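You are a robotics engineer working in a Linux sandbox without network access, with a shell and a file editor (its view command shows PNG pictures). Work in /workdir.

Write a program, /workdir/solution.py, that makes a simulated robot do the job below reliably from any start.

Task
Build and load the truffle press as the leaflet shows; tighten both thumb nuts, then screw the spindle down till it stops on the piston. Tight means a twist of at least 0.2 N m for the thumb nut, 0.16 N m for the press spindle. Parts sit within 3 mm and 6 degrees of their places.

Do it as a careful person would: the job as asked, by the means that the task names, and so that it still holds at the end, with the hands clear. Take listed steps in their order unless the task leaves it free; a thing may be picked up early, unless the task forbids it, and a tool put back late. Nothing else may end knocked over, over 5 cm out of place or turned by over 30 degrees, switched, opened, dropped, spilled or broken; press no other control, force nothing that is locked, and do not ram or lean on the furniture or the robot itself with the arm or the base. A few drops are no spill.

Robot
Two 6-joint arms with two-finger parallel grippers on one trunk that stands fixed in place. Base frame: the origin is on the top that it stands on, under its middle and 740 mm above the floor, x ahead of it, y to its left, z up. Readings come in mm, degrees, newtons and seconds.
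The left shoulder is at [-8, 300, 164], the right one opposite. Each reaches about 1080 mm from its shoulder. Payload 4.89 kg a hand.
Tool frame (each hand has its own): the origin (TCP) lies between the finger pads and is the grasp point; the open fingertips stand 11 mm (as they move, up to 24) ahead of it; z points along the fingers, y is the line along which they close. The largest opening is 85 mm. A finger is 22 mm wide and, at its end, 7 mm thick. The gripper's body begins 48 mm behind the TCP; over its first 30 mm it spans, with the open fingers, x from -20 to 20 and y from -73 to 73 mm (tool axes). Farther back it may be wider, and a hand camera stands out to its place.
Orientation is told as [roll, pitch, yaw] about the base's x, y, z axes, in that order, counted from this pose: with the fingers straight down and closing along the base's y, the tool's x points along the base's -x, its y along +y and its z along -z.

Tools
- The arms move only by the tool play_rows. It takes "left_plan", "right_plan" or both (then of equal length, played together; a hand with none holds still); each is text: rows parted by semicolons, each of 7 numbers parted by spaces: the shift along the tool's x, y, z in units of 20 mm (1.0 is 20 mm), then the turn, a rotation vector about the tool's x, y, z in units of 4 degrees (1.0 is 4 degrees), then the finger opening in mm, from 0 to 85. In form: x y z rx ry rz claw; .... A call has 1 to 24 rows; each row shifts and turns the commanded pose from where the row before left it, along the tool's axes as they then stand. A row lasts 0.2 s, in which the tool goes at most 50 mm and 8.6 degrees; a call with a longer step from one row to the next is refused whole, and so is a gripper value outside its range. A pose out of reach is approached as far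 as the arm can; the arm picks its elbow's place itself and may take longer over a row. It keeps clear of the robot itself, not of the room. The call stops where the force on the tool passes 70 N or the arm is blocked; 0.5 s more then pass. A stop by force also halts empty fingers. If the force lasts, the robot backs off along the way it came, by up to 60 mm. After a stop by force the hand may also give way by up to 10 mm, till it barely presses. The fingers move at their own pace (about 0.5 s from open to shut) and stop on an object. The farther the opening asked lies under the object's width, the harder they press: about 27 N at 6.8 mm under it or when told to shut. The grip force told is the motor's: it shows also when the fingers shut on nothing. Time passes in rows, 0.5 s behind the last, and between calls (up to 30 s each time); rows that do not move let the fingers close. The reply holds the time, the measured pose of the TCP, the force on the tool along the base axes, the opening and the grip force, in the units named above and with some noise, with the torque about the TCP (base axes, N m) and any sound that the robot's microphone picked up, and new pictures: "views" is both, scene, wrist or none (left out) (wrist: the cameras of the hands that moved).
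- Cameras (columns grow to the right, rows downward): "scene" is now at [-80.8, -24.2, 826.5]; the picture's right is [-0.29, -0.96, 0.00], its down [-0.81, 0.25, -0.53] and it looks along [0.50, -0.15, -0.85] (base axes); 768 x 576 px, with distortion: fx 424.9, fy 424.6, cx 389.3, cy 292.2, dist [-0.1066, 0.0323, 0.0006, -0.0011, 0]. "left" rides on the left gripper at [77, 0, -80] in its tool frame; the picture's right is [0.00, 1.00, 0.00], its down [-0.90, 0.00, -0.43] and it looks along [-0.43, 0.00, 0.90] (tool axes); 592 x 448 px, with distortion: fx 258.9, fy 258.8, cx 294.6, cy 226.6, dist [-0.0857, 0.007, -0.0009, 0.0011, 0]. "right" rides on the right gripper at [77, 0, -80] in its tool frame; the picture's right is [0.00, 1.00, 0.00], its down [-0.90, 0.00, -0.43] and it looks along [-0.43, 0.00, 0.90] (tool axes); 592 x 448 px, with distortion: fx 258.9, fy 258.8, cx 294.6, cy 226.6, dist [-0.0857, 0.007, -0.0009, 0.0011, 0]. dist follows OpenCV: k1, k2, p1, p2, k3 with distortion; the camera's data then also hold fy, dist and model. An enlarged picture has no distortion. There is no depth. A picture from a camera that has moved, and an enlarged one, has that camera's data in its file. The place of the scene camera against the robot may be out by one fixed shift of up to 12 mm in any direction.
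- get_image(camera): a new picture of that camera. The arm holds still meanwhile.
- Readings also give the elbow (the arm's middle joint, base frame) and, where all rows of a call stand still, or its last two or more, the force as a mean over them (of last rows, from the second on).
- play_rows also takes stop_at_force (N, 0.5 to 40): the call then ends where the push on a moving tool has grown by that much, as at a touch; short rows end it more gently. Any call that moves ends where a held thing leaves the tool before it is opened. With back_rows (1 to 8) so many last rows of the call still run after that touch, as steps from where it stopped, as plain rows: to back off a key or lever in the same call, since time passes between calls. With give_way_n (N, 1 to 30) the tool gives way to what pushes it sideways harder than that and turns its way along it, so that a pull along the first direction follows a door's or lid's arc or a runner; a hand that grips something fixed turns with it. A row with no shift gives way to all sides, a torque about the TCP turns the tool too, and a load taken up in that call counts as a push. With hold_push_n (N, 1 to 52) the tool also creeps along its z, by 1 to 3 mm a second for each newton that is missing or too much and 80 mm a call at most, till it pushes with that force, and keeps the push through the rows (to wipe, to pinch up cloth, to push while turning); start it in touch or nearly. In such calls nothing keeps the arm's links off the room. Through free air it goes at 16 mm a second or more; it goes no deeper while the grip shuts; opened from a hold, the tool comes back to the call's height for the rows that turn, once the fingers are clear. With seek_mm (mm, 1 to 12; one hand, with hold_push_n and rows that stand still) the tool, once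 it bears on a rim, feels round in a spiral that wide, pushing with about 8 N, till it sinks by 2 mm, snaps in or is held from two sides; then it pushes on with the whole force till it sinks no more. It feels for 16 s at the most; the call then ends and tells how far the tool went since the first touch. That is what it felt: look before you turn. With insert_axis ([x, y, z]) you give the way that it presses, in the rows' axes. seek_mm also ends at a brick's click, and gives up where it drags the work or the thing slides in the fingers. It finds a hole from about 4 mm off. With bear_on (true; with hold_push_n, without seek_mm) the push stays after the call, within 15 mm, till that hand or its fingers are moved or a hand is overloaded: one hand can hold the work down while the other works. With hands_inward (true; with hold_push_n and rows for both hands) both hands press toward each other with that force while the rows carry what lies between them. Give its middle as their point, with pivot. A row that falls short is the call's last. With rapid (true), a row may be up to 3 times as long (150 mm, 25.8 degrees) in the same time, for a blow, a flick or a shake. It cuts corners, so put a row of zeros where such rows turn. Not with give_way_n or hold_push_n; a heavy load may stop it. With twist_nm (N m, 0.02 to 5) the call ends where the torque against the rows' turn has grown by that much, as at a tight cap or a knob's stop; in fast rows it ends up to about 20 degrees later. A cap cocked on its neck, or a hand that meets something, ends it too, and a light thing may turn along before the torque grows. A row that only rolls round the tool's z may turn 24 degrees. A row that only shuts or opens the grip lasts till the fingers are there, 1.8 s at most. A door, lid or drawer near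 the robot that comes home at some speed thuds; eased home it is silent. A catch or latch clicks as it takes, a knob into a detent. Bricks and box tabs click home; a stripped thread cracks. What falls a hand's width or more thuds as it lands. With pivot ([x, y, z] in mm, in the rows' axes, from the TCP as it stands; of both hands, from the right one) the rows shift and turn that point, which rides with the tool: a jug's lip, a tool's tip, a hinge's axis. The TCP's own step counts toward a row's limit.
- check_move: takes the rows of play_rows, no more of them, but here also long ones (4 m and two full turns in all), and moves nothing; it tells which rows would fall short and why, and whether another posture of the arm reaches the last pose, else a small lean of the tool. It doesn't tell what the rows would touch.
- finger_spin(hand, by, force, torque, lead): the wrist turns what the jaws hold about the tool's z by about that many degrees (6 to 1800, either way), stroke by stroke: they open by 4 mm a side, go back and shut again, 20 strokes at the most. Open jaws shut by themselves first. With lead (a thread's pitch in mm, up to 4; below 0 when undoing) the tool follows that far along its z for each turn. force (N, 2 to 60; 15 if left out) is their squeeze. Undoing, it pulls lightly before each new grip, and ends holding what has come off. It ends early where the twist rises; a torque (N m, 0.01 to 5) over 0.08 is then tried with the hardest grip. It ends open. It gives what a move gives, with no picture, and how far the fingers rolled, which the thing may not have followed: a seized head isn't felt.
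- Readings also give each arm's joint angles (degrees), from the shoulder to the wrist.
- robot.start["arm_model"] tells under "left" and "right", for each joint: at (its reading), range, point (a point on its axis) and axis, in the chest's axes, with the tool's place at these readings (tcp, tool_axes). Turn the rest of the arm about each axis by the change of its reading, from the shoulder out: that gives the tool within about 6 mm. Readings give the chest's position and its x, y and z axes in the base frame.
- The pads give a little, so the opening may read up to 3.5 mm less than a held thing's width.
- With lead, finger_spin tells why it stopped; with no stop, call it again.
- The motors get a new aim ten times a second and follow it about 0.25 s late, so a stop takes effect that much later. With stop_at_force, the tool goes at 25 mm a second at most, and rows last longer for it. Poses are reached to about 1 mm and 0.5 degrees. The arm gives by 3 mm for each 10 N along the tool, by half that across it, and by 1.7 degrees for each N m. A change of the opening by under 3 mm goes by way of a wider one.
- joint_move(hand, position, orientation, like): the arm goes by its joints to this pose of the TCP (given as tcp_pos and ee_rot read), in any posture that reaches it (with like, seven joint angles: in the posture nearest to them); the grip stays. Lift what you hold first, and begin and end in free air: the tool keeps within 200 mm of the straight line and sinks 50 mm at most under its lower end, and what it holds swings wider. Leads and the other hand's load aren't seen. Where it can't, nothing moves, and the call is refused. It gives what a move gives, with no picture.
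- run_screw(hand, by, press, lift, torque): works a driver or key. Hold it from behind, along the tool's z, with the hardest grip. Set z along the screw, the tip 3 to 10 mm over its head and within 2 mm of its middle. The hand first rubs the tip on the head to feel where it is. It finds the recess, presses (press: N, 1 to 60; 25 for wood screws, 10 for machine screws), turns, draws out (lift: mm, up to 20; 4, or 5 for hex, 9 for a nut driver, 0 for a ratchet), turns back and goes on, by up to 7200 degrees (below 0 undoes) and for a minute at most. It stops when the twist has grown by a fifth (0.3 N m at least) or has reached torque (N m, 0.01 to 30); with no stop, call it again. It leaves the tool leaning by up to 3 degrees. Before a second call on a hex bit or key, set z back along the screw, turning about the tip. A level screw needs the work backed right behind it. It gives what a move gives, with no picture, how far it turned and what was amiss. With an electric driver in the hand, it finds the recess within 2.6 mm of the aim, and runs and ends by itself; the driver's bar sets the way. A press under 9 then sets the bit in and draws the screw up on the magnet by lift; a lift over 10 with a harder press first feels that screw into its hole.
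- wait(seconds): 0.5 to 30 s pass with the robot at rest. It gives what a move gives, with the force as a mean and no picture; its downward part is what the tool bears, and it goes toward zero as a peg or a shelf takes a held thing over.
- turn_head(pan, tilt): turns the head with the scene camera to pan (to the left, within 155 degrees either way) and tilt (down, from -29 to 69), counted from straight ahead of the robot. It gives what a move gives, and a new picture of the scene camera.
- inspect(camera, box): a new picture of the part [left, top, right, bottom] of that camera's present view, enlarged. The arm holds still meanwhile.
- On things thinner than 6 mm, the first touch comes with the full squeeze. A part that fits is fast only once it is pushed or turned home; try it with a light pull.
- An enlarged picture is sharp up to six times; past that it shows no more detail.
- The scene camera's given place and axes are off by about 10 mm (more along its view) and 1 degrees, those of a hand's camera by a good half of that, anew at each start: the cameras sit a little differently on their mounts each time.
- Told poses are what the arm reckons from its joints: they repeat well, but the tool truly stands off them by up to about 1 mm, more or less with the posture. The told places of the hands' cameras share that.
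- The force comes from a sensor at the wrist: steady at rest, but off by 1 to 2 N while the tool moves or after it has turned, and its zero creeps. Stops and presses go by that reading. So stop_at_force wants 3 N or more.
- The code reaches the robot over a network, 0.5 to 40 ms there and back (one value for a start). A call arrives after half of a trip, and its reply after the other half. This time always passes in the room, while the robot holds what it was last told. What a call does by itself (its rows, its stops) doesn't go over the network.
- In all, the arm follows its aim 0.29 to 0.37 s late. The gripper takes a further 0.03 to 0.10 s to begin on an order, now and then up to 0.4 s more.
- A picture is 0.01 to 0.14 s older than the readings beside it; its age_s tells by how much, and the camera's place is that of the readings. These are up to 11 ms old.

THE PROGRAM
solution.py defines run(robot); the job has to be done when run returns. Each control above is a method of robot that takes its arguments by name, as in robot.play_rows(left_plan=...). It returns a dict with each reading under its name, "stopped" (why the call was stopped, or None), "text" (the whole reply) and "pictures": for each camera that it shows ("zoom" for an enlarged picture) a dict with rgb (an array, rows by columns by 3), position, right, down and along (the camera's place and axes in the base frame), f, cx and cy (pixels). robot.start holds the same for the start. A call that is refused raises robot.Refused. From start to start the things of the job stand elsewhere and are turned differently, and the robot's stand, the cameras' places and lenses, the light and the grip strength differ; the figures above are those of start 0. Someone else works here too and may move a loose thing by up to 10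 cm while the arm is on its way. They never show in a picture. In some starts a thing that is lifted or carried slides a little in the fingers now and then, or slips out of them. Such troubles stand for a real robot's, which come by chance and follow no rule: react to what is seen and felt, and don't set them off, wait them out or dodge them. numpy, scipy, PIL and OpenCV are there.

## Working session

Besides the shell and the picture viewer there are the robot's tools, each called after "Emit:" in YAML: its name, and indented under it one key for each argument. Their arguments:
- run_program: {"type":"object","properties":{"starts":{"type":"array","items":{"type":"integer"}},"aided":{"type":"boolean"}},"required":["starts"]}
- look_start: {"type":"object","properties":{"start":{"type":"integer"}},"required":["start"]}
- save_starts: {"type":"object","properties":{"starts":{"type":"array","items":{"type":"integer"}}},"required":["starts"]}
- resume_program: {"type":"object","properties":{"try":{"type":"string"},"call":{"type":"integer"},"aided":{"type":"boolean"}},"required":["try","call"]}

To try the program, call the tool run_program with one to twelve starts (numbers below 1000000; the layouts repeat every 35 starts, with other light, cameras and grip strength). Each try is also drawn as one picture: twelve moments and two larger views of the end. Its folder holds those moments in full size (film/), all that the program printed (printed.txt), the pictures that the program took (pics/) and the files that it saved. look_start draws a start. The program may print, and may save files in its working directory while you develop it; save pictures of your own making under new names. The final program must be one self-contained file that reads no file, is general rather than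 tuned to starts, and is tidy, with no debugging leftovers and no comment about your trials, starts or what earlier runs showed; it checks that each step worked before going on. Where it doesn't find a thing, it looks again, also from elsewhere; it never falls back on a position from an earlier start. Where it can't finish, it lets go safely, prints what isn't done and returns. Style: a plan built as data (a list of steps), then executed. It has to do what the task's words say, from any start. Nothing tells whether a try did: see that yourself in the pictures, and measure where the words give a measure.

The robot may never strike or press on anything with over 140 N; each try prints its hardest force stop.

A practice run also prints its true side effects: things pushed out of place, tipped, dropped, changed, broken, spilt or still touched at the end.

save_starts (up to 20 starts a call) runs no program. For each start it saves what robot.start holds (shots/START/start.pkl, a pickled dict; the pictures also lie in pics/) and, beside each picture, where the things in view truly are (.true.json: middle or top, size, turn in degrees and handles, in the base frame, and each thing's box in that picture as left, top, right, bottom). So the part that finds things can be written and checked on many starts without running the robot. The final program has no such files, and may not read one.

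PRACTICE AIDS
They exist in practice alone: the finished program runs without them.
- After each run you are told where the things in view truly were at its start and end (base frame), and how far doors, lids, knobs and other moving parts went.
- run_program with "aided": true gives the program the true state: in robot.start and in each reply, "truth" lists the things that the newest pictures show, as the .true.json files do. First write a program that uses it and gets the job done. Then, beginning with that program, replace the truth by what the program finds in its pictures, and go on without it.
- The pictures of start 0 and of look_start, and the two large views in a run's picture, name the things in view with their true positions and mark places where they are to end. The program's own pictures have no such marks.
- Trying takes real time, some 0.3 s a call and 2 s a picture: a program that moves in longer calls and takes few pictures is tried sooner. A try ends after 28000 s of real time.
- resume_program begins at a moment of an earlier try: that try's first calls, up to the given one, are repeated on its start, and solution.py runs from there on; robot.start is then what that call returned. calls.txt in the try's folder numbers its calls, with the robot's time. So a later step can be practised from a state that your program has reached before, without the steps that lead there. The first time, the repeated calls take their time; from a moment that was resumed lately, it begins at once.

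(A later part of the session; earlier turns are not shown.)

View /tmp/a.png

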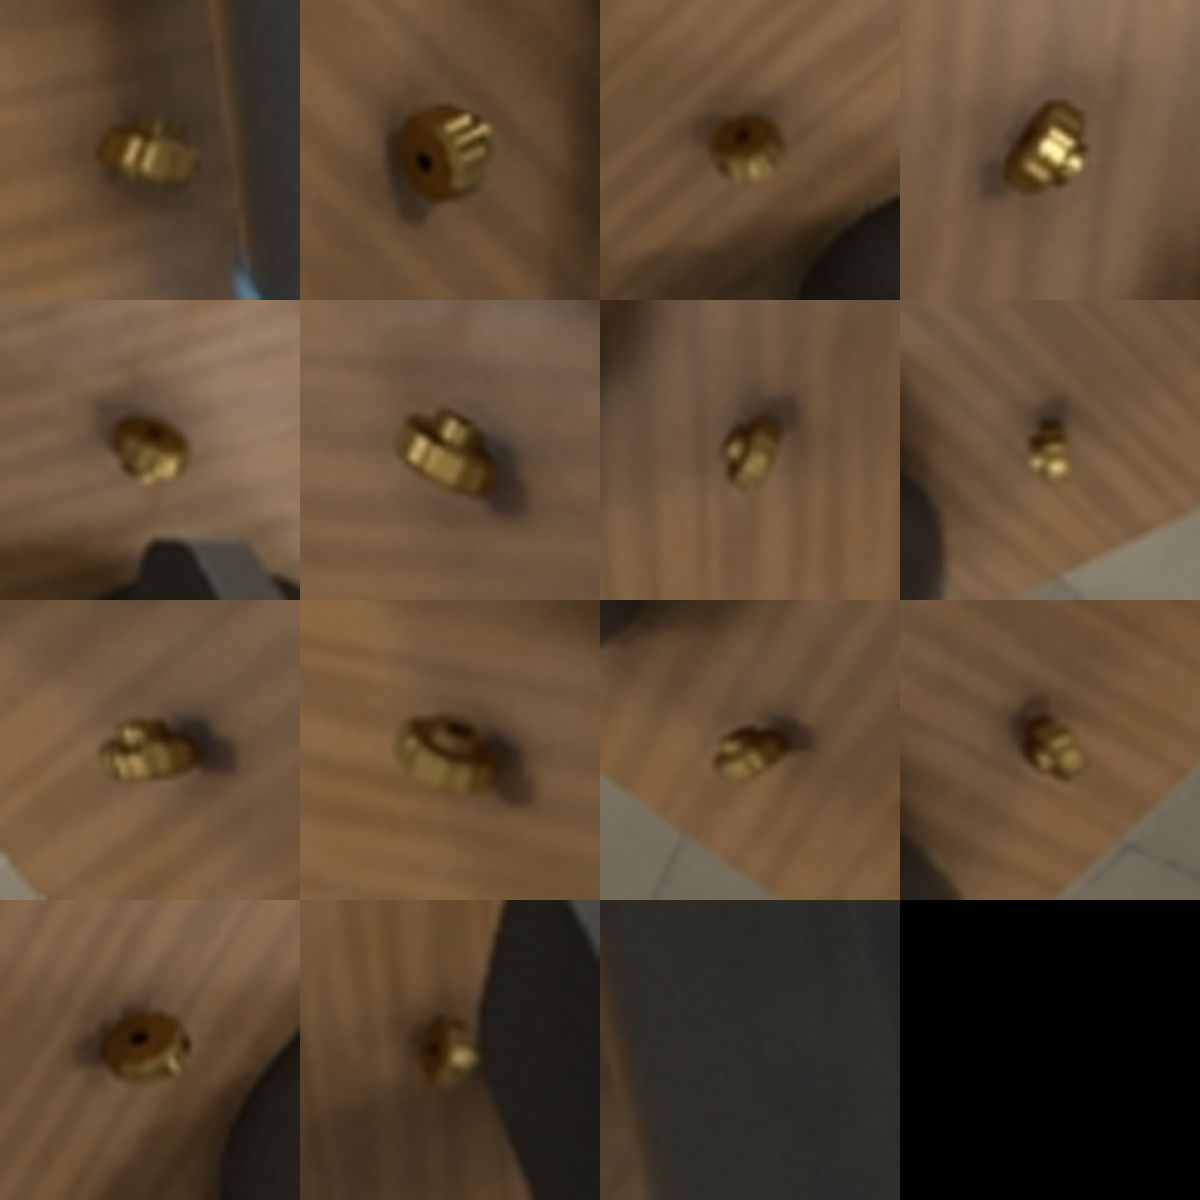

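```bash
cd /workdir; ls; wc -l dev/[0-9]*.py; cat dev/build.sh; cat dev/x.sh
```

```text
__pycache__
dev
pics
runs
shots
solution.py
start0
   96 dev/00_head.py
  191 dev/10_shapes.py
  247 dev/20_vision.py
  175 dev/22_survey.py
  162 dev/24_bench.py
   65 dev/25_reach.py
  330 dev/26_plan.py
  109 dev/30_arm.py
  424 dev/40_job.py
   37 dev/90_run.py
 1836 total
#!/bin/bash
# the finished program
cd /workdir; cat dev/[0-9]*.py > solution.py; python3 -m py_compile solution.py
#!/bin/bash
# development build: program + logging hooks + given files; STATE=path embeds a saved state for resume_program
cd /workdir; cat dev/[0-9]*.py dev/dbg.py dev/hooks.py "$@" > solution.py
[ -n "$STATE" ] && echo "STATE = '$(base64 -w0 $STATE)'" >> solution.py
python3 -m py_compile solution.py
```

```bash
cd /workdir/dev; cat 00_head.py 10_shapes.py
```

```text
"""Build and load the truffle press.

The right hand does the work.  Its camera finds the parts by fitting their edges, every
part is measured again in the fingers, and every fit is felt with the wrist's force sensor.
Lengths are in mm, angles in degrees, forces in N.  A pose is a 4 x 4 matrix.
"""
import copy
import itertools
from collections import namedtuple
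from functools import lru_cache

import cv2
import numpy as np
from numpy.linalg import inv as inverse
from scipy import ndimage
from scipy.spatial.transform import Rotation


class Trouble(Exception):
    """A step did not work as it should."""


# ---------------------------------------------------------------- poses

UP = np.array([0.0, 0.0, 1.0])
FINGERS_DOWN = np.diag([-1.0, 1.0, -1.0, 1.0])


def shift(x=0.0, y=0.0, z=0.0):
    pose = np.eye(4)
    pose[:3, 3] = x, y, z
    return pose


def turn(x=0.0, y=0.0, z=0.0):
    """The turn by this rotation vector."""
    pose = np.eye(4)
    pose[:3, :3] = cv2.Rodrigues(np.radians([x, y, z]))[0]
    return pose


def step(six):
    """A shift and then a turn, given as six numbers."""
    pose = turn(*six[3:])
    pose[:3, 3] = six[:3]
    return pose


def difference(a, b):
    """The six numbers of the step from pose a to pose b, in a's axes."""
    change = inverse(a) @ b
    return np.r_[change[:3, 3], Rotation.from_matrix(change[:3, :3]).as_rotvec(degrees=True)]


def apply(pose, points):
    return np.asarray(points, float) @ pose[:3, :3].T + pose[:3, 3]


def origin(pose):
    return pose[:3, 3].copy()


def heading(pose):
    return np.degrees(np.arctan2(pose[1, 0], pose[0, 0]))


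def lean(pose):
    """How far the pose's z axis is off the upright."""
    return np.degrees(np.arccos(np.clip(pose[2, 2], -1, 1)))


def wrap(angle):
    return (angle + 180) % 360 - 180


def length(vectors):
    return np.linalg.norm(vectors, axis=-1)


def unit(vectors):
    return vectors / np.maximum(length(vectors), 1e-9)[..., None]


def around(count):
    """Evenly spread level unit vectors."""
    angle = np.arange(count) * 2 * np.pi / count
    return np.c_[np.cos(angle), np.sin(angle), np.zeros(count)]


def between(a, b, most=45.0, most_turn=8.0):
    """Poses on the straight way from a to b, in steps no longer than given."""
    change = difference(a, b)
    count = int(np.ceil(max(length(change[:3]) / most, length(change[3:]) / most_turn, 1e-6)))
    return [a @ step(change * (i + 1) / count) for i in range(count)]


# ---------------------------------------------------------------- shapes

def tube(z0, z1, outer, inner=0.0, x=0.0):
    return [x, 0.0, 0.0, 0.0, outer, inner if inner else -1e3, z0, z1]


def block(z0, z1, half_x, half_y, x=0.0, y=0.0):
    return [x, y, half_x, half_y, 0.0, -1e3, z0, z1]


def ring(z, radius, x=0.0, fillet=0.0):
    """Edge elements (point, tangent, fillet radius) along a level circle."""
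    out = around(max(16, int(radius * 3)))
    return rounded(radius * out + [x, 0, z], np.cross(UP, out), fillet)


def line(a, b, fillet=0.0):
    """Edge elements along a line; with a fillet, the outline of a rod round that line."""
    a, b = np.array(a, float), np.array(b, float)
    points = np.linspace(a, b, max(3, int(length(b - a) / 2.5)))
    return rounded(points, np.tile(unit(b - a), (len(points), 1)), fillet)


def rounded(points, tangents, fillet):
    sides = (fillet, -fillet) if fillet else (0.0,)
    return np.vstack([np.c_[points, tangents, np.full(len(points), side)] for side in sides])


def rectangle(z, half_x, half_y, fillet=0.0):
    return np.vstack([line((-half_x + 3, s * half_y, z), (half_x - 3, s * half_y, z), fillet) for s in (-1, 1)]
                     + [line((s * half_x, -half_y + 3, z), (s * half_x, half_y - 3, z), fillet) for s in (-1, 1)])


def contours(x, y, half_x, half_y, outer, inner, z0, z1):
    """All edges of one solid."""
    if not outer:
        return np.vstack([rectangle(z, half_x, half_y) for z in (z0, z1)]) + [x, y, 0, 0, 0, 0, 0]
    rims = [ring(z, radius, x) for z in (z0, z1) for radius in (outer, inner) if radius > 0]
    return np.vstack(rims + [line((x, y, z0), (x, y, z1), outer)] * int(z1 - z0 > 8))


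class Shape:
    """Upright solids for collisions and hiding, and the edges that show best from above and from below."""

    def __init__(self, solids, edges=(), colour=None, underside=()):
        self.solids, self.colour = np.array(solids, float), colour
        self.contours = np.vstack([contours(*solid) for solid in self.solids])
        self.edges, self.underside = (np.vstack(some) if len(some) else self.contours for some in (edges, underside))
        self.height = self.solids[:, 7].max()
        self.pieces = [self.surface(*solid) for solid in self.solids]
        self.skin = np.vstack(self.pieces)
        self.middle = (self.skin.min(0) + self.skin.max(0)) / 2
        self.radius = length(self.skin - self.middle).max()
        self.belly = shift(z=self.solids[self.solids[:, 4].argmax(), 6:].mean())
        self.bore = self.solids[self.solids[:, 7].argmax(), 5]

    @staticmethod
    def surface(x, y, half_x, half_y, outer, inner, z0, z1, spacing=7.0):
        def spread(a, b):
            return np.linspace(a, b, int(np.ceil((b - a) / spacing)) + 1)
        if outer:
            rim = outer * around(max(8, int(6.3 * outer / spacing)))[:, :2]
            lid = np.vstack([r * around(8)[:, :2] for r in spread(max(inner, 0), outer)[:-1]])
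        else:
            lid = np.array(list(itertools.product(spread(-half_x, half_x), spread(-half_y, half_y))))
            rim = lid[(np.abs(lid) > np.array([half_x, half_y]) - 1e-6).any(1)]
        layers = [(rim, z) for z in spread(z0, z1)] + [(lid, z0), (lid, z1)]
        return np.vstack([np.c_[flat + [x, y], np.full(len(flat), z)] for flat, z in layers])

    def distance(self, points):
        """Signed distance of points, given in the shape's own frame."""
        x, y, half_x, half_y, outer, inner, z0, z1 = self.solids.T
        dx, dy = np.abs(points[..., :1] - x) - half_x, np.abs(points[..., 1:2] - y) - half_y
        out = np.hypot(np.maximum(dx, 0), np.maximum(dy, 0))
        side = np.maximum(out + np.minimum(np.maximum(dx, dy), 0) - outer, inner - out)
        end = np.maximum(z0 - points[..., 2:], points[..., 2:] - z1)
        return (np.hypot(np.maximum(side, 0), np.maximum(end, 0)) + np.minimum(np.maximum(side, end), 0)).min(-1)


class Thing:
    """A shape at a pose.  It is `seated` once it is part of the press."""

    def __init__(self, shape, pose, kind=None):
        self.shape, self.pose, self.kind, self.seated = shape, pose, kind, False

    @property
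    def middle(self):
        return apply(self.pose, self.shape.middle)

    @property
    def skin(self):
        return apply(self.pose, self.shape.skin)

    def at(self, pose):
        return Thing(self.shape, pose, self.kind)

    def distance(self, points):
        return self.shape.distance(apply(inverse(self.pose), points))


def standing(thing):
    return lean(thing.pose) < 20


def on_its_side(thing):
    return 20 <= lean(thing.pose) < 160


def turned_over(thing):
    return thing.at(thing.pose @ shift(z=thing.shape.height) @ turn(x=180))


POSTS = (-52.0, 52.0)

# Colours as log(red / green), log(blue / green) and log(green), each less that of the table's wood.
COLOURS = {"wood": (0, 0, 0), "green": (-0.55, 0.16, 0), "steel": (-0.21, 0.28, 0.4), "white": (-0.21, 0.26, 0.7),
           "brass": (-0.04, -0.26, 0), "brown": (0.02, 0.19, -0.55), "black": (-0.2, 0.25, -0.9),
           "beech": (0.01, -0.07, 0.1)}

SHAPES = {
    "frame": Shape(
        [block(0, 16, 80, 50), tube(16, 20, 35, 29.5)]
        + [tube(z0, z1, r, x=x) for x in POSTS for z0, z1, r in ((16, 56, 9), (56, 166, 6), (166, 190, 3))],
        [ring(20, 35), ring(20, 31), ring(16.4, 29), rectangle(13.5, 77.5, 47.5, 2.5)]
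        + [ring(z, r, x) for x in POSTS for z, r in ((55.5, 8.7), (165.2, 5.8), (190, 2.2))], "green"),
    "cup": Shape(
        [tube(0, 26, 28, 25), tube(0, 4, 28)], [ring(26, 28), ring(26, 24.9), ring(4, 24.9)], "steel",
        [ring(0, 27), ring(1, 28)]),
    "holder": Shape(
        [tube(0, 18, 31, 26), tube(0, 4, 31, 19)] + [tube(0, 14, 12, 6.5, x) for x in POSTS]
        + [block(0, 14, 7, 6, x) for x in (-36, 36)],
        [ring(18, 31), ring(18, 27.3), ring(4, 18.9)] + [ring(14, r, x) for x in POSTS for r in (12, 6.5)], "steel"),
    "die": Shape(
        [tube(0, 4, 25, 11), tube(0, 16, 16.5, 13.4)], [ring(16, 13.4), ring(16, 16.5), ring(4, 25)], "brass",
        [ring(0, 11), ring(0, 24), ring(1, 25)]),
    "barrel": Shape(
        [tube(0, 80, 25, 21)], [ring(80, 25), ring(80, 22.4), ring(78.5, 21)], "steel",
        [ring(1.2, 25), ring(0, 23.8), ring(0, 21)]),
    "roll": Shape(
        [tube(0, 58, 17.1), tube(4, 53.6, 19.3)],
        [ring(58, 17.1), ring(53.6, 19.5), ring(4, 19.4), line((0, 0, 4), (0, 0, 53), 19.5)], "brown"),
    "piston": Shape(
        [tube(0, 12, 20.4), tube(0, 24, 11)], [ring(24, 11), ring(12, 20.4), ring(2.8, 20.4)], "white",
        [ring(0, 17.8), ring(2.8, 20.4), ring(12, 20.4)]),
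    "crossbar": Shape(
        [tube(0, 14, 15, 6.5)] + [tube(0, 14, 12, 3.4, x) for x in POSTS] + [block(0, 14, 16, 8, x) for x in (-28, 28)],
        [ring(14, 15), ring(14, 7.9), ring(12.5, 6.5)] + [ring(14, r, x) for x in POSTS for r in (12, 3.4)]
        + [line((s * 16, y, 13.5), (s * 40, y, 13.5)) for s in (-1, 1) for y in (-7.8, 7.8)], "green",
        [ring(0, 15), ring(0, 6.5)] + [ring(z, r, x) for x in POSTS for z, r in ((0, 12), (0, 4.4), (1, 3.4))]
        + [line((s * 16, y, 0.5), (s * 40, y, 0.5)) for s in (-1, 1) for y in (-7.8, 7.8)]),
    "nut": Shape(
        [tube(5, 16, 13.8, 3.2), tube(0, 5, 9, 3.2)], [ring(16, 3.2), ring(16, 11.7), ring(13.7, 13.6)], "brass",
        [ring(0, 7.1), ring(0, 4.2), ring(0.9, 3.3), ring(4, 11.7), ring(6.3, 13.6)]),
    "spindle": Shape(
        [tube(0, 72, 6), tube(72, 78, 9.8), tube(78, 95, 23.6)],
        [ring(95, 21), ring(93, 23.2), ring(80.5, 23.2), ring(78, 21), ring(72, 9.8),
         line((0, 0, 81), (0, 0, 93), 23.4), line((0, 0, 72), (0, 0, 78), 9.8), line((0, 0, 5), (0, 0, 70), 5.4)], "black"),
    "stand": Shape([block(0, 4, 26, 26), tube(0, 40, 16, 6.5)], [ring(40, 16), ring(40, 6.5)], "beech"),
}
SHAPES["spindle"].contours = SHAPES["spindle"].underside = SHAPES["spindle"].edges
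LONG = ("frame", "holder", "crossbar")

FOOT = np.array([60.0, -420.0, 0.0])
ROBOT_FEET = [Thing(Shape([tube(-20, 160, radius)]), shift(*place)) for place, radius in ((FOOT, 75), ((0, 0, 0), 50))]


def tip_ahead(opening):
    """How far the fingertips stand ahead of the TCP."""
    return np.interp(opening, (0, 20, 40, 60, 72, 85), (23.7, 23.6, 22.0, 18.7, 15.6, 11.0))


def hand(tool, opening):
    return Thing(gripper(round(opening)), tool)


@lru_cache(maxsize=None)
def gripper(opening):
    """The hand with its camera, in the tool frame, for an opening in whole mm."""
    tip, half = tip_ahead(opening), opening / 2
    knuckle = np.interp(opening, (0, 40, 85), (59, 65, 73))
    solids = [block(-98, -47, 20, 42), tube(-200, -98, 38), block(-120, -78, 12, 14, x=-41),
              block(-115, -79, 17, 14, x=80), block(-122, -97, 16, 8, x=52)]
    for side in (-1, 1):
        for z0, z1, half_x, y0, y1 in ((tip - 37, tip, 11, half, half + 7),
                                       (tip - 40, tip - 6, 11, half, half + 14),
                                       (tip - 62, tip - 39, 19, max(half - 10, 0), min(half + 36, knuckle)),
                                       (-100, tip - 60, 19, 20, knuckle)):
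            solids.append(block(z0, z1, half_x, (y1 - y0) / 2, y=side * (y0 + y1) / 2))
    return Shape(solids)
```

```bash
cd /workdir/dev; cat 20_vision.py 22_survey.py
```

```text
# ---------------------------------------------------------------- seeing

class Camera:
    """A camera: its told place on what carries it, and the step from there to its true one."""

    def __init__(self, picture, carrier):
        self.mount = inverse(carrier) @ told_pose(picture)
        self.error, self.calibrated = np.zeros(6), False


def told_pose(picture):
    left, _, right = np.linalg.svd(np.array([picture["right"], picture["down"], picture["along"]]).T)
    pose = shift(*picture["position"])
    pose[:3, :3] = left @ right
    return pose


class View:
    """One picture, with the pose of what carried the camera and the robot's parts that are in the way."""

    def __init__(self, picture, camera, carrier, in_the_way=()):
        self.camera, self.told, self.in_the_way = camera, carrier @ camera.mount, list(in_the_way)
        self.focal = np.array([picture["f"], picture.get("fy", picture["f"])])
        self.centre = np.array([picture["cx"], picture["cy"]])
        self.distortion = picture.get("dist")
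        self.rgb = picture["rgb"]
        self.size = np.array(self.rgb.shape[1::-1])
        gain = np.float32(110.0 / max(np.median(self.rgb.mean(2)), 50.0))
        self.image = cv2.GaussianBlur(self.rgb * gain, (0, 0), 0.7)
        self.tones = np.sqrt(440 * (self.image + 6))
        self.fields = {}

    @property
    def pose(self):
        return self.told @ step(self.camera.error)

    def project(self, points, pose=None):
        local = apply(inverse(self.pose if pose is None else pose), points)
        depth = np.maximum(local[..., 2], 1.0)
        x, y = local[..., 0] / depth, local[..., 1] / depth
        if self.distortion is not None:
            k1, k2, p1, p2 = self.distortion[:4]
            r2 = np.minimum(x * x + y * y, 3.5)
            radial = 1 + r2 * (k1 + r2 * k2)
            x, y = (x * radial + 2 * p1 * x * y + p2 * (r2 + 2 * x * x),
                    y * radial + 2 * p2 * x * y + p1 * (r2 + 2 * y * y))
        return np.stack([x, y], -1) * self.focal + self.centre

    def inside(self, pixels, margin=3.0):
        return ((pixels > margin) & (pixels < self.size - 1 - margin)).all(-1)

    def scale(self, point):
        """Millimetres per pixel at that point."""
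        return max(apply(inverse(self.pose), point)[2], 1.0) / self.focal[0]

    def field(self, blur):
        """Edge direction at each pixel as a doubled angle, of length near 1 on a clear edge."""
        blur = max(0.7, 2 ** (round(2 * np.log2(blur)) / 2))
        if blur not in self.fields:
            self.fields[blur] = edge_field(self.tones, blur)
        return self.fields[blur]


def sample(image, pixels, method=cv2.INTER_LINEAR):
    """Values of the image at an array (rows, columns, 2) of places."""
    return cv2.remap(image, pixels.astype(np.float32), None, method, borderMode=cv2.BORDER_REPLICATE)


def edge_field(image, blur):
    fine = max(0.5, blur / 2)
    smooth = cv2.GaussianBlur(image, (0, 0), fine)
    gx, gy = (cv2.Sobel(smooth, cv2.CV_32F, *order, scale=np.hypot(fine, 0.9) / 8) for order in ((1, 0), (0, 1)))
    xx, xy, yy = ((a * b).sum(2) for a, b in ((gx, gx), (gx, gy), (gy, gy)))
    tensor = cv2.GaussianBlur(np.dstack([xx - yy, 2 * xy, xx + yy]), (0, 0), blur * 0.7)
    return tensor[..., :2] / (tensor[..., 2:] + 60.0)


def hidden(points, eye, things):
    """Which points are hidden from the eye by any of the things."""
    rays = eye - points
    far = length(rays)
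    rays = rays / far[:, None]
    blocked = np.zeros(len(points), bool)
    for thing in things:
        towards = thing.middle - points
        along = (towards * rays).sum(1)
        half = np.sqrt(np.maximum(thing.shape.radius ** 2 - (towards ** 2).sum(1) + along ** 2, 0))
        first, last = np.maximum(along - half, 0.5), np.minimum(along + half, far - 25)
        test = np.flatnonzero((last > first) & ~blocked)
        depths = first[test, None] + (last - first)[test, None] * np.linspace(0, 1, 36) ** 1.4
        blocked[test] = (thing.distance(points[test, None] + depths[..., None] * rays[test, None]) < -0.8).any(1)
    return blocked


def facing_edges(thing, eye):
    """Points and tangents, in the thing's own frame, of its edges and outlines as seen from the eye."""
    shape, eye = thing.shape, apply(inverse(thing.pose), eye)
    edges = shape.edges if standing(thing) else shape.contours if on_its_side(thing) else shape.underside
    points, tangents, fillets = edges[:, :3], edges[:, 3:6], edges[:, 6]
    points = points + fillets[:, None] * unit(np.cross(tangents, eye - points))
    rays = unit(eye - points)
    keep = (shape.distance(points) > -0.9) & (length(np.cross(tangents, rays)) > 0.25)
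    keep &= (fillets == 0) | (shape.distance(points - 6 * rays) > -0.8)
    return points[keep], tangents[keep]


def outline(view, thing, others=()):
    """Those of the thing's edges that lie in the picture and are hidden by nothing."""
    points, tangents = facing_edges(thing, origin(view.pose))
    placed = apply(thing.pose, points)
    keep = view.inside(view.project(placed))
    keep[keep] = ~hidden(placed[keep], origin(view.pose), [thing, *view.in_the_way, *others])
    return points[keep], tangents[keep]


def image_normals(view, points, tangents):
    pixels = view.project(points)
    along = unit(view.project(points + 0.2 * tangents) - pixels)
    return pixels, np.stack([-along[..., 1], along[..., 0]], -1)


def thinned(rows, most):
    return rows[np.linspace(0, len(rows) - 1, min(most, len(rows))).astype(int)]


def search(view, thing, spans, spacing, others=(), about=None):
    """The thing at that pose, on a grid round its present one, at which the view shows its edges best.

    The spans are the grid's six half-widths in the axes of `about` (by default its own, at its middle).
    """
    about = thing.pose @ shift(*thing.shape.middle) if about is None else about
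    points, tangents = (thinned(rows, 120) for rows in outline(view, thing, others))
    if len(points) < 12:
        return thing
    turn_spacing = np.degrees(spacing / length(apply(thing.pose, points) - origin(about)).max())
    grid = np.array(list(itertools.product(*(np.arange(-int(span / gap), int(span / gap) + 1) * gap
                                             for span, gap in zip(spans, [spacing] * 3 + [turn_spacing] * 3)))))
    steps = np.tile(np.eye(4), (len(grid), 1, 1))
    steps[:, :3, :3], steps[:, :3, 3] = Rotation.from_rotvec(grid[:, 3:], degrees=True).as_matrix(), grid[:, :3]
    poses = about @ steps @ inverse(about) @ thing.pose
    scores = []
    for batch in np.array_split(poses, len(poses) // 2000 + 1):
        turned = batch[:, :3, :3].transpose(0, 2, 1)
        pixels, normals = image_normals(view, points @ turned + batch[:, None, :3, 3], tangents @ turned)
        field = sample(view.field(0.6 * spacing / view.scale(thing.middle)), pixels)
        x, y = normals[..., 0], normals[..., 1]
        scores.append(((field[..., 0] * (x * x - y * y) + field[..., 1] * 2 * x * y) * view.inside(pixels)).mean(1))
    return thing.at(poses[np.concatenate(scores).argmax()])


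Marks = namedtuple("Marks", "view points normals pixels scale weights")


def trace(view, points, tangents, pose, reach):
    """Finds the picture's edge near each expected one, within `reach` mm."""
    scale = view.scale(apply(pose, points.mean(0)))
    pixels, normals = image_normals(view, apply(pose, points), tangents @ pose[:3, :3].T)
    width = max(reach / scale, 1.6)
    gap = max(0.5, width / 16)
    offsets = np.arange(-np.ceil(width / gap) - 2, np.ceil(width / gap) + 3) * gap
    along = np.stack([normals[:, 1], -normals[:, 0]], -1)
    profile = np.mean([sample(view.tones, (pixels + side * along)[:, None] + offsets[:, None] * normals[:, None],
                              cv2.INTER_CUBIC) for side in (-1.0, 0.0, 1.0)], 0)
    slope = length(profile[:, 2:] - profile[:, :-2]) / (2 * gap)
    before, here, after = slope[:, :-2], slope[:, 1:-1], slope[:, 2:]
    offsets = offsets[2:-2]
    merit = np.sqrt(here) * (here >= before) * (here >= after) * np.exp(-0.7 * (offsets / width) ** 2)
    best = np.arange(len(points)), merit.argmax(1)
    bend = np.minimum(before[best] - 2 * here[best] + after[best], -1e-6)
    found = offsets[best[1]] + gap * np.clip(0.5 * (before[best] - after[best]) / bend, -0.5, 0.5)
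    weights = (merit[best] > 0) * here[best] ** 2 / (here[best] ** 2 + 30.0)
    return Marks(view, points, normals, pixels + found[:, None] * normals, scale, weights)


def misses(marks, pose, camera_pose=None):
    """How far, in mm, the shape's edges at this pose lie from the traced ones."""
    return ((marks.view.project(apply(pose, marks.points), camera_pose) - marks.pixels) * marks.normals).sum(1) * marks.scale


def solve(residuals, start, spread, weights, noise, rounds=4):
    """Robust least squares; `spread` tells how far each unknown may be from zero (0: fixed)."""
    values, free = np.array(start, float), np.flatnonzero(spread)
    prior = np.diag(1 / np.asarray(spread, float)[free] ** 2)
    base = residuals(values)
    slopes = np.array([(residuals(values + 1e-3 * np.eye(len(values))[i]) - base) / 1e-3 for i in free]).T
    for _ in range(rounds):
        now = residuals(values)
        weighted = slopes.T * (weights / (noise ** 2 + now ** 2))
        values[free] -= np.linalg.solve(weighted @ slopes + prior, weighted @ now + prior @ values[free])
    return values


Fit = namedtuple("Fit", "pose support marks")


def fit(views, thing, spread, others=(), about=None, start=None, reaches=(1.4, 0.8, 0.5)):
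    """Draws the thing on to the edges in the views, beginning at the pose `start`.

    `spread` is how far it may be from its present pose, as six numbers in the axes of `about`.
    The support is the share of its visible edges that the views show where they should be.
    """
    about = thing.pose @ shift(*thing.shape.middle) if about is None else about
    start, own = thing.pose if start is None else start, inverse(about) @ thing.pose
    values = difference(about, start @ inverse(own)) * (np.asarray(spread) > 0)
    outlines = [(view, *outline(view, thing.at(start), others)) for view in views]
    outlines = [entry for entry in outlines if len(entry[1]) >= 12]
    if not outlines:
        return Fit(start, 0.0, [])
    for reach in reaches:
        marks = [trace(*entry, about @ step(values) @ own, reach) for entry in outlines]
        noise = np.concatenate([np.full(len(m.points), np.hypot(reach / 4, m.scale / 4)) for m in marks])
        weights = np.concatenate([m.weights for m in marks])
        values = solve(lambda v: np.concatenate([misses(m, about @ step(v) @ own) for m in marks]),
                       values, spread, weights / 4, noise)
    pose = about @ step(values) @ own
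    close = np.concatenate([np.abs(misses(m, pose)) < 0.35 + 0.4 * m.scale for m in marks])
    return Fit(pose, float((weights * close).mean()), marks)


def locate(view, thing, leeway, others=(), about=None):
    """The better of two fits: from near the thing's pose, and from the best pose within the leeway."""
    starts = (search(view, near, np.minimum(leeway, (1.7, 1.7, 1.7, 3, 3, 2)), 0.8, others, about)
              for near in (thing, search(view, thing, leeway, 1.6, others, about)))
    fits = [fit([view], thing, leeway, others, about, start.pose) for start in starts]
    return max(fits, key=lambda found: found.support)


def calibrate(camera, sightings):
    """Finds the camera's error from (pose, marks) of upright things, each seen from several sides."""
    def placed(values, i):
        x, y, angle = values[6 + 3 * i:9 + 3 * i]
        return sightings[i][0] @ step([x, y, 0, 0, 0, angle])

    def residuals(values):
        error = step(values[:6])
        return np.concatenate([misses(m, placed(values, i), m.view.told @ error)
                               for i, (_, marks) in enumerate(sightings) for m in marks])
    every = [m for _, marks in sightings for m in marks]
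    noise = np.concatenate([np.full(len(m.points), np.hypot(0.25, m.scale / 4)) for m in every])
    values = np.r_[camera.error, np.zeros(3 * len(sightings))]
    for looseness in (12, 4, 1):
        values = solve(residuals, values, [6, 6, 12, 0.6, 0.6, 0.6] + [20, 20, 10] * len(sightings),
                       np.concatenate([m.weights for m in every]) / 8, noise * looseness)
    camera.error = values[:6]
    return [placed(values, i) for i in range(len(sightings))]


# ---------------------------------------------------------------- finding things on the table

CORNER, CELL, CELLS = np.array([-100.0, -840.0]), 2.0, (440, 560)
WINDOW = 560.0
TALLEST = 280.0


def cells_of(points):
    """The rows and the columns of the cells that these points lie in."""
    cells = np.clip(np.round((points[..., :2] - CORNER) / CELL).astype(int), 0, np.subtract(CELLS, 1))
    return cells[..., 0], cells[..., 1]


def silhouette(view, things, margin):
    """1 where the picture shows one of these things, with a margin in pixels; else 0."""
    mask = np.zeros(view.size[::-1], np.float32)
    for thing in things:
        for piece in thing.shape.pieces:
            points = apply(thing.pose, piece)
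            rays = points - origin(view.pose)
            points = points[rays @ view.pose[:3, 2] > np.maximum(0.3 * length(rays), 25)]
            if len(points):
                cv2.fillConvexPoly(mask, cv2.convexHull(np.round(view.project(points)).astype(np.int32)), 1.0)
    return cv2.dilate(mask, np.ones((2 * margin + 1,) * 2))


def tints(image):
    """Colours in the form of COLOURS, with the wood's not yet taken off."""
    red, green, blue = np.moveaxis(np.log(image + 3), -1, 0)
    return np.stack([red - green, blue - green, green], -1)


def wood_tint(views):
    """The colour of the table: the middle one of all that the views show in front of the arm."""
    points = np.mgrid[150:580:8, -500:0:8, 0:1].reshape(3, -1).T
    colours = []
    for view in views:
        pixels = view.project(points)
        colours.append(sample(view.image, pixels[None])[0][view.inside(pixels)])
    return np.median(tints(np.vstack(colours)), 0)


def likeness(tint, colour):
    """From 0 to 1, how much each of these tints is like the colour."""
    spread = (0.09, 0.11, 0.8 if colour == "wood" else 0.55)
    return np.exp(-0.5 * (((tint - np.float32(COLOURS[colour])) / np.float32(spread)) ** 2).sum(-1))


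@lru_cache(maxsize=None)
def top_faces(shape, tilt):
    """Points well inside the faces that show from above when the shape lies tipped by that much."""
    pose = resting(shape, tilt, 0)
    line, back = np.arange(-shape.radius, shape.radius, 1.5), inverse(pose)
    points = np.stack(np.broadcast_arrays(line[:, None], line, 2 * shape.radius), -1)
    for _ in range(30):
        gap = shape.distance(apply(back, points))
        points[..., 2] -= np.clip(gap, 0, 30)
    height = np.where(gap < 0.3, points[..., 2], -99)
    even = ndimage.maximum_filter(height, 3) - ndimage.minimum_filter(height, 3) < 4
    return apply(back, thinned(points[even & (height > 0)], 37))


def resting(shape, tilt, yaw):
    """The pose of a shape that is tipped over by `tilt` and rests with its middle above the origin."""
    pose = turn(z=yaw) @ turn(x=tilt) @ shift(*-shape.middle)
    return shift(z=-apply(pose, shape.skin)[:, 2].min()) @ pose


class Overhead:
    """A view redrawn as if from straight above: a level at any height is a scaled copy of it."""

    def __init__(self, view, wood):
        self.view, self.eye = view, origin(view.pose)
        line = np.arange(-WINDOW, WINDOW, CELL)
        points = np.stack(np.broadcast_arrays(line[:, None] + self.eye[0], line + self.eye[1], 0.0), -1)
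        self.pixels, rays = np.float32(view.project(points)), unit(points - self.eye)
        seen = 1 - sample(silhouette(view, view.in_the_way, 7), self.pixels)
        seen *= view.inside(self.pixels, 7) & (rays @ view.pose[:3, 2] > 0.5) & (rays[..., 2] < -0.56)
        picture = sample(view.image, self.pixels)
        self.tint = np.float32(tints(picture) - wood)
        self.layers = {"seen": seen, "edges": edge_field(picture, 0.8) * seen[..., None]}

    def mark_colour(self, colour):
        """Adds the layer of the likeness to this colour."""
        self.layers["colour"] = likeness(self.tint, colour) * self.layers["seen"]

    def mark_open(self, things):
        """Adds the layer of those rays that meet nothing but the table or these things."""
        known = sample(silhouette(self.view, things, 3), self.pixels) > 0.5
        self.layers["open"] = ((likeness(self.tint, "wood") > 0.4) | known) * self.layers["seen"]

    def level(self, layer, height):
        """A layer as it would lie at that height."""
        scale = self.eye[2] / (self.eye[2] - height)
        x, y = ((CORNER - self.eye[:2]) * scale + WINDOW) / CELL
        return cv2.warpAffine(self.layers[layer], np.array([[scale, 0, y], [0, scale, x]]), CELLS[::-1],
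                              flags=cv2.INTER_LINEAR | cv2.WARP_INVERSE_MAP)


class Survey:
    """Several views of the table, joined level by level."""

    def __init__(self, views):
        wood = wood_tint(views)
        self.overheads = [Overhead(view, wood) for view in views]
        self.shares = {}

    def total(self, layer, height):
        return sum(view.level(layer, height) for view in self.overheads)

    def share(self, layer, height):
        """What the views agree on at this height, as a list of channels."""
        height = 2 * round(height / 2)
        if (layer, height) not in self.shares:
            count = self.total("seen", height) + 1
            self.shares[layer, height] = [channel / count for channel in cv2.split(self.total(layer, height))]
        return self.shares[layer, height]

    def gathered(self, layer, points, weights):
        """For each cell, the weighted mean of a layer at these points round it."""
        cells = np.round(points[:, :2] / CELL).astype(int)
        rim = np.abs(cells).max()
        rows, columns = np.subtract(CELLS, 2 * rim)
        total = np.zeros((rows, columns), np.float32)
        for (i, j), height, factors in zip(cells + rim, points[:, 2], weights / len(points)):
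            for channel, factor in zip(self.share(layer, height), factors):
                cv2.scaleAdd(channel[i:i + rows, j:j + columns], factor, total, total)
        return np.pad(total, rim)

    def likely(self, kind, tilt, count):
        """The few best poses for such a thing at this tilt, by its edges and its colour: (score, thing)."""
        shape, eye = SHAPES[kind], 600 * UP
        thing = Thing(shape, resting(shape, tilt, 0), kind)
        points, tangents = facing_edges(thing, eye)
        level = np.abs(tangents @ thing.pose[2, :3]) < 0.7
        edges = thinned(np.c_[points, tangents][level & ~hidden(apply(thing.pose, points), eye, [thing])], 71)
        yaws = range(0, 360, 6) if tilt % 180 else range(0, 180, 5) if kind in LONG else [0]
        faces, self.shares = top_faces(shape, tilt), {}
        for overhead in self.overheads:
            overhead.mark_colour(shape.colour)
        best, best_yaw = np.zeros(CELLS, np.float32), np.zeros(CELLS)
        for yaw in yaws:
            pose = resting(shape, tilt, yaw)
            x, y = unit(edges[:, 3:] @ pose[:2, :3].T).T
            lines = self.gathered("edges", apply(pose, edges[:, :3]), np.c_[x * x - y * y, -2 * x * y])
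            colour = self.gathered("colour", apply(pose, faces), np.ones((len(faces), 1)))
            score = np.sqrt(np.maximum(lines, 0) * colour)
            best_yaw[score > best] = yaw
            best = np.maximum(best, score)
        found = []
        for _ in range(count):
            _, score, _, (j, i) = cv2.minMaxLoc(best)
            found.append((score, thing.at(shift(*CORNER + CELL * np.array([i, j])) @ resting(shape, tilt, best_yaw[i, j]))))
            cv2.circle(best, (j, i), 10, 0.0, -1)
        return found

    def skyline(self, things):
        """How high things other than these may stand in each cell."""
        for overhead in self.overheads:
            overhead.mark_open(things)
        heights = np.full(CELLS, TALLEST, np.float32)
        for height in np.arange(TALLEST - 10, -1, -10):
            heights[self.total("open", height) > np.maximum(0.45 * self.total("seen", height), 0.9)] = height
        return cv2.dilate(cv2.medianBlur(heights, 3), np.ones((5, 5)))


def with_surroundings(heights):
    """Fills in what lies round the wood: leaflets that lean back beyond it, and low things beside it."""
    free = heights < 15
    beyond = np.cumsum(free[::-1], 0)[::-1] == 0
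    heights = np.where(beyond, 20 + 2.3 * CELL * np.cumsum(beyond, 0), heights)
    beside = CELL * ndimage.minimum_filter1d(free.sum(0), 9) < 150
    return np.float32(np.where(beside, np.minimum(heights, 90), heights))
```

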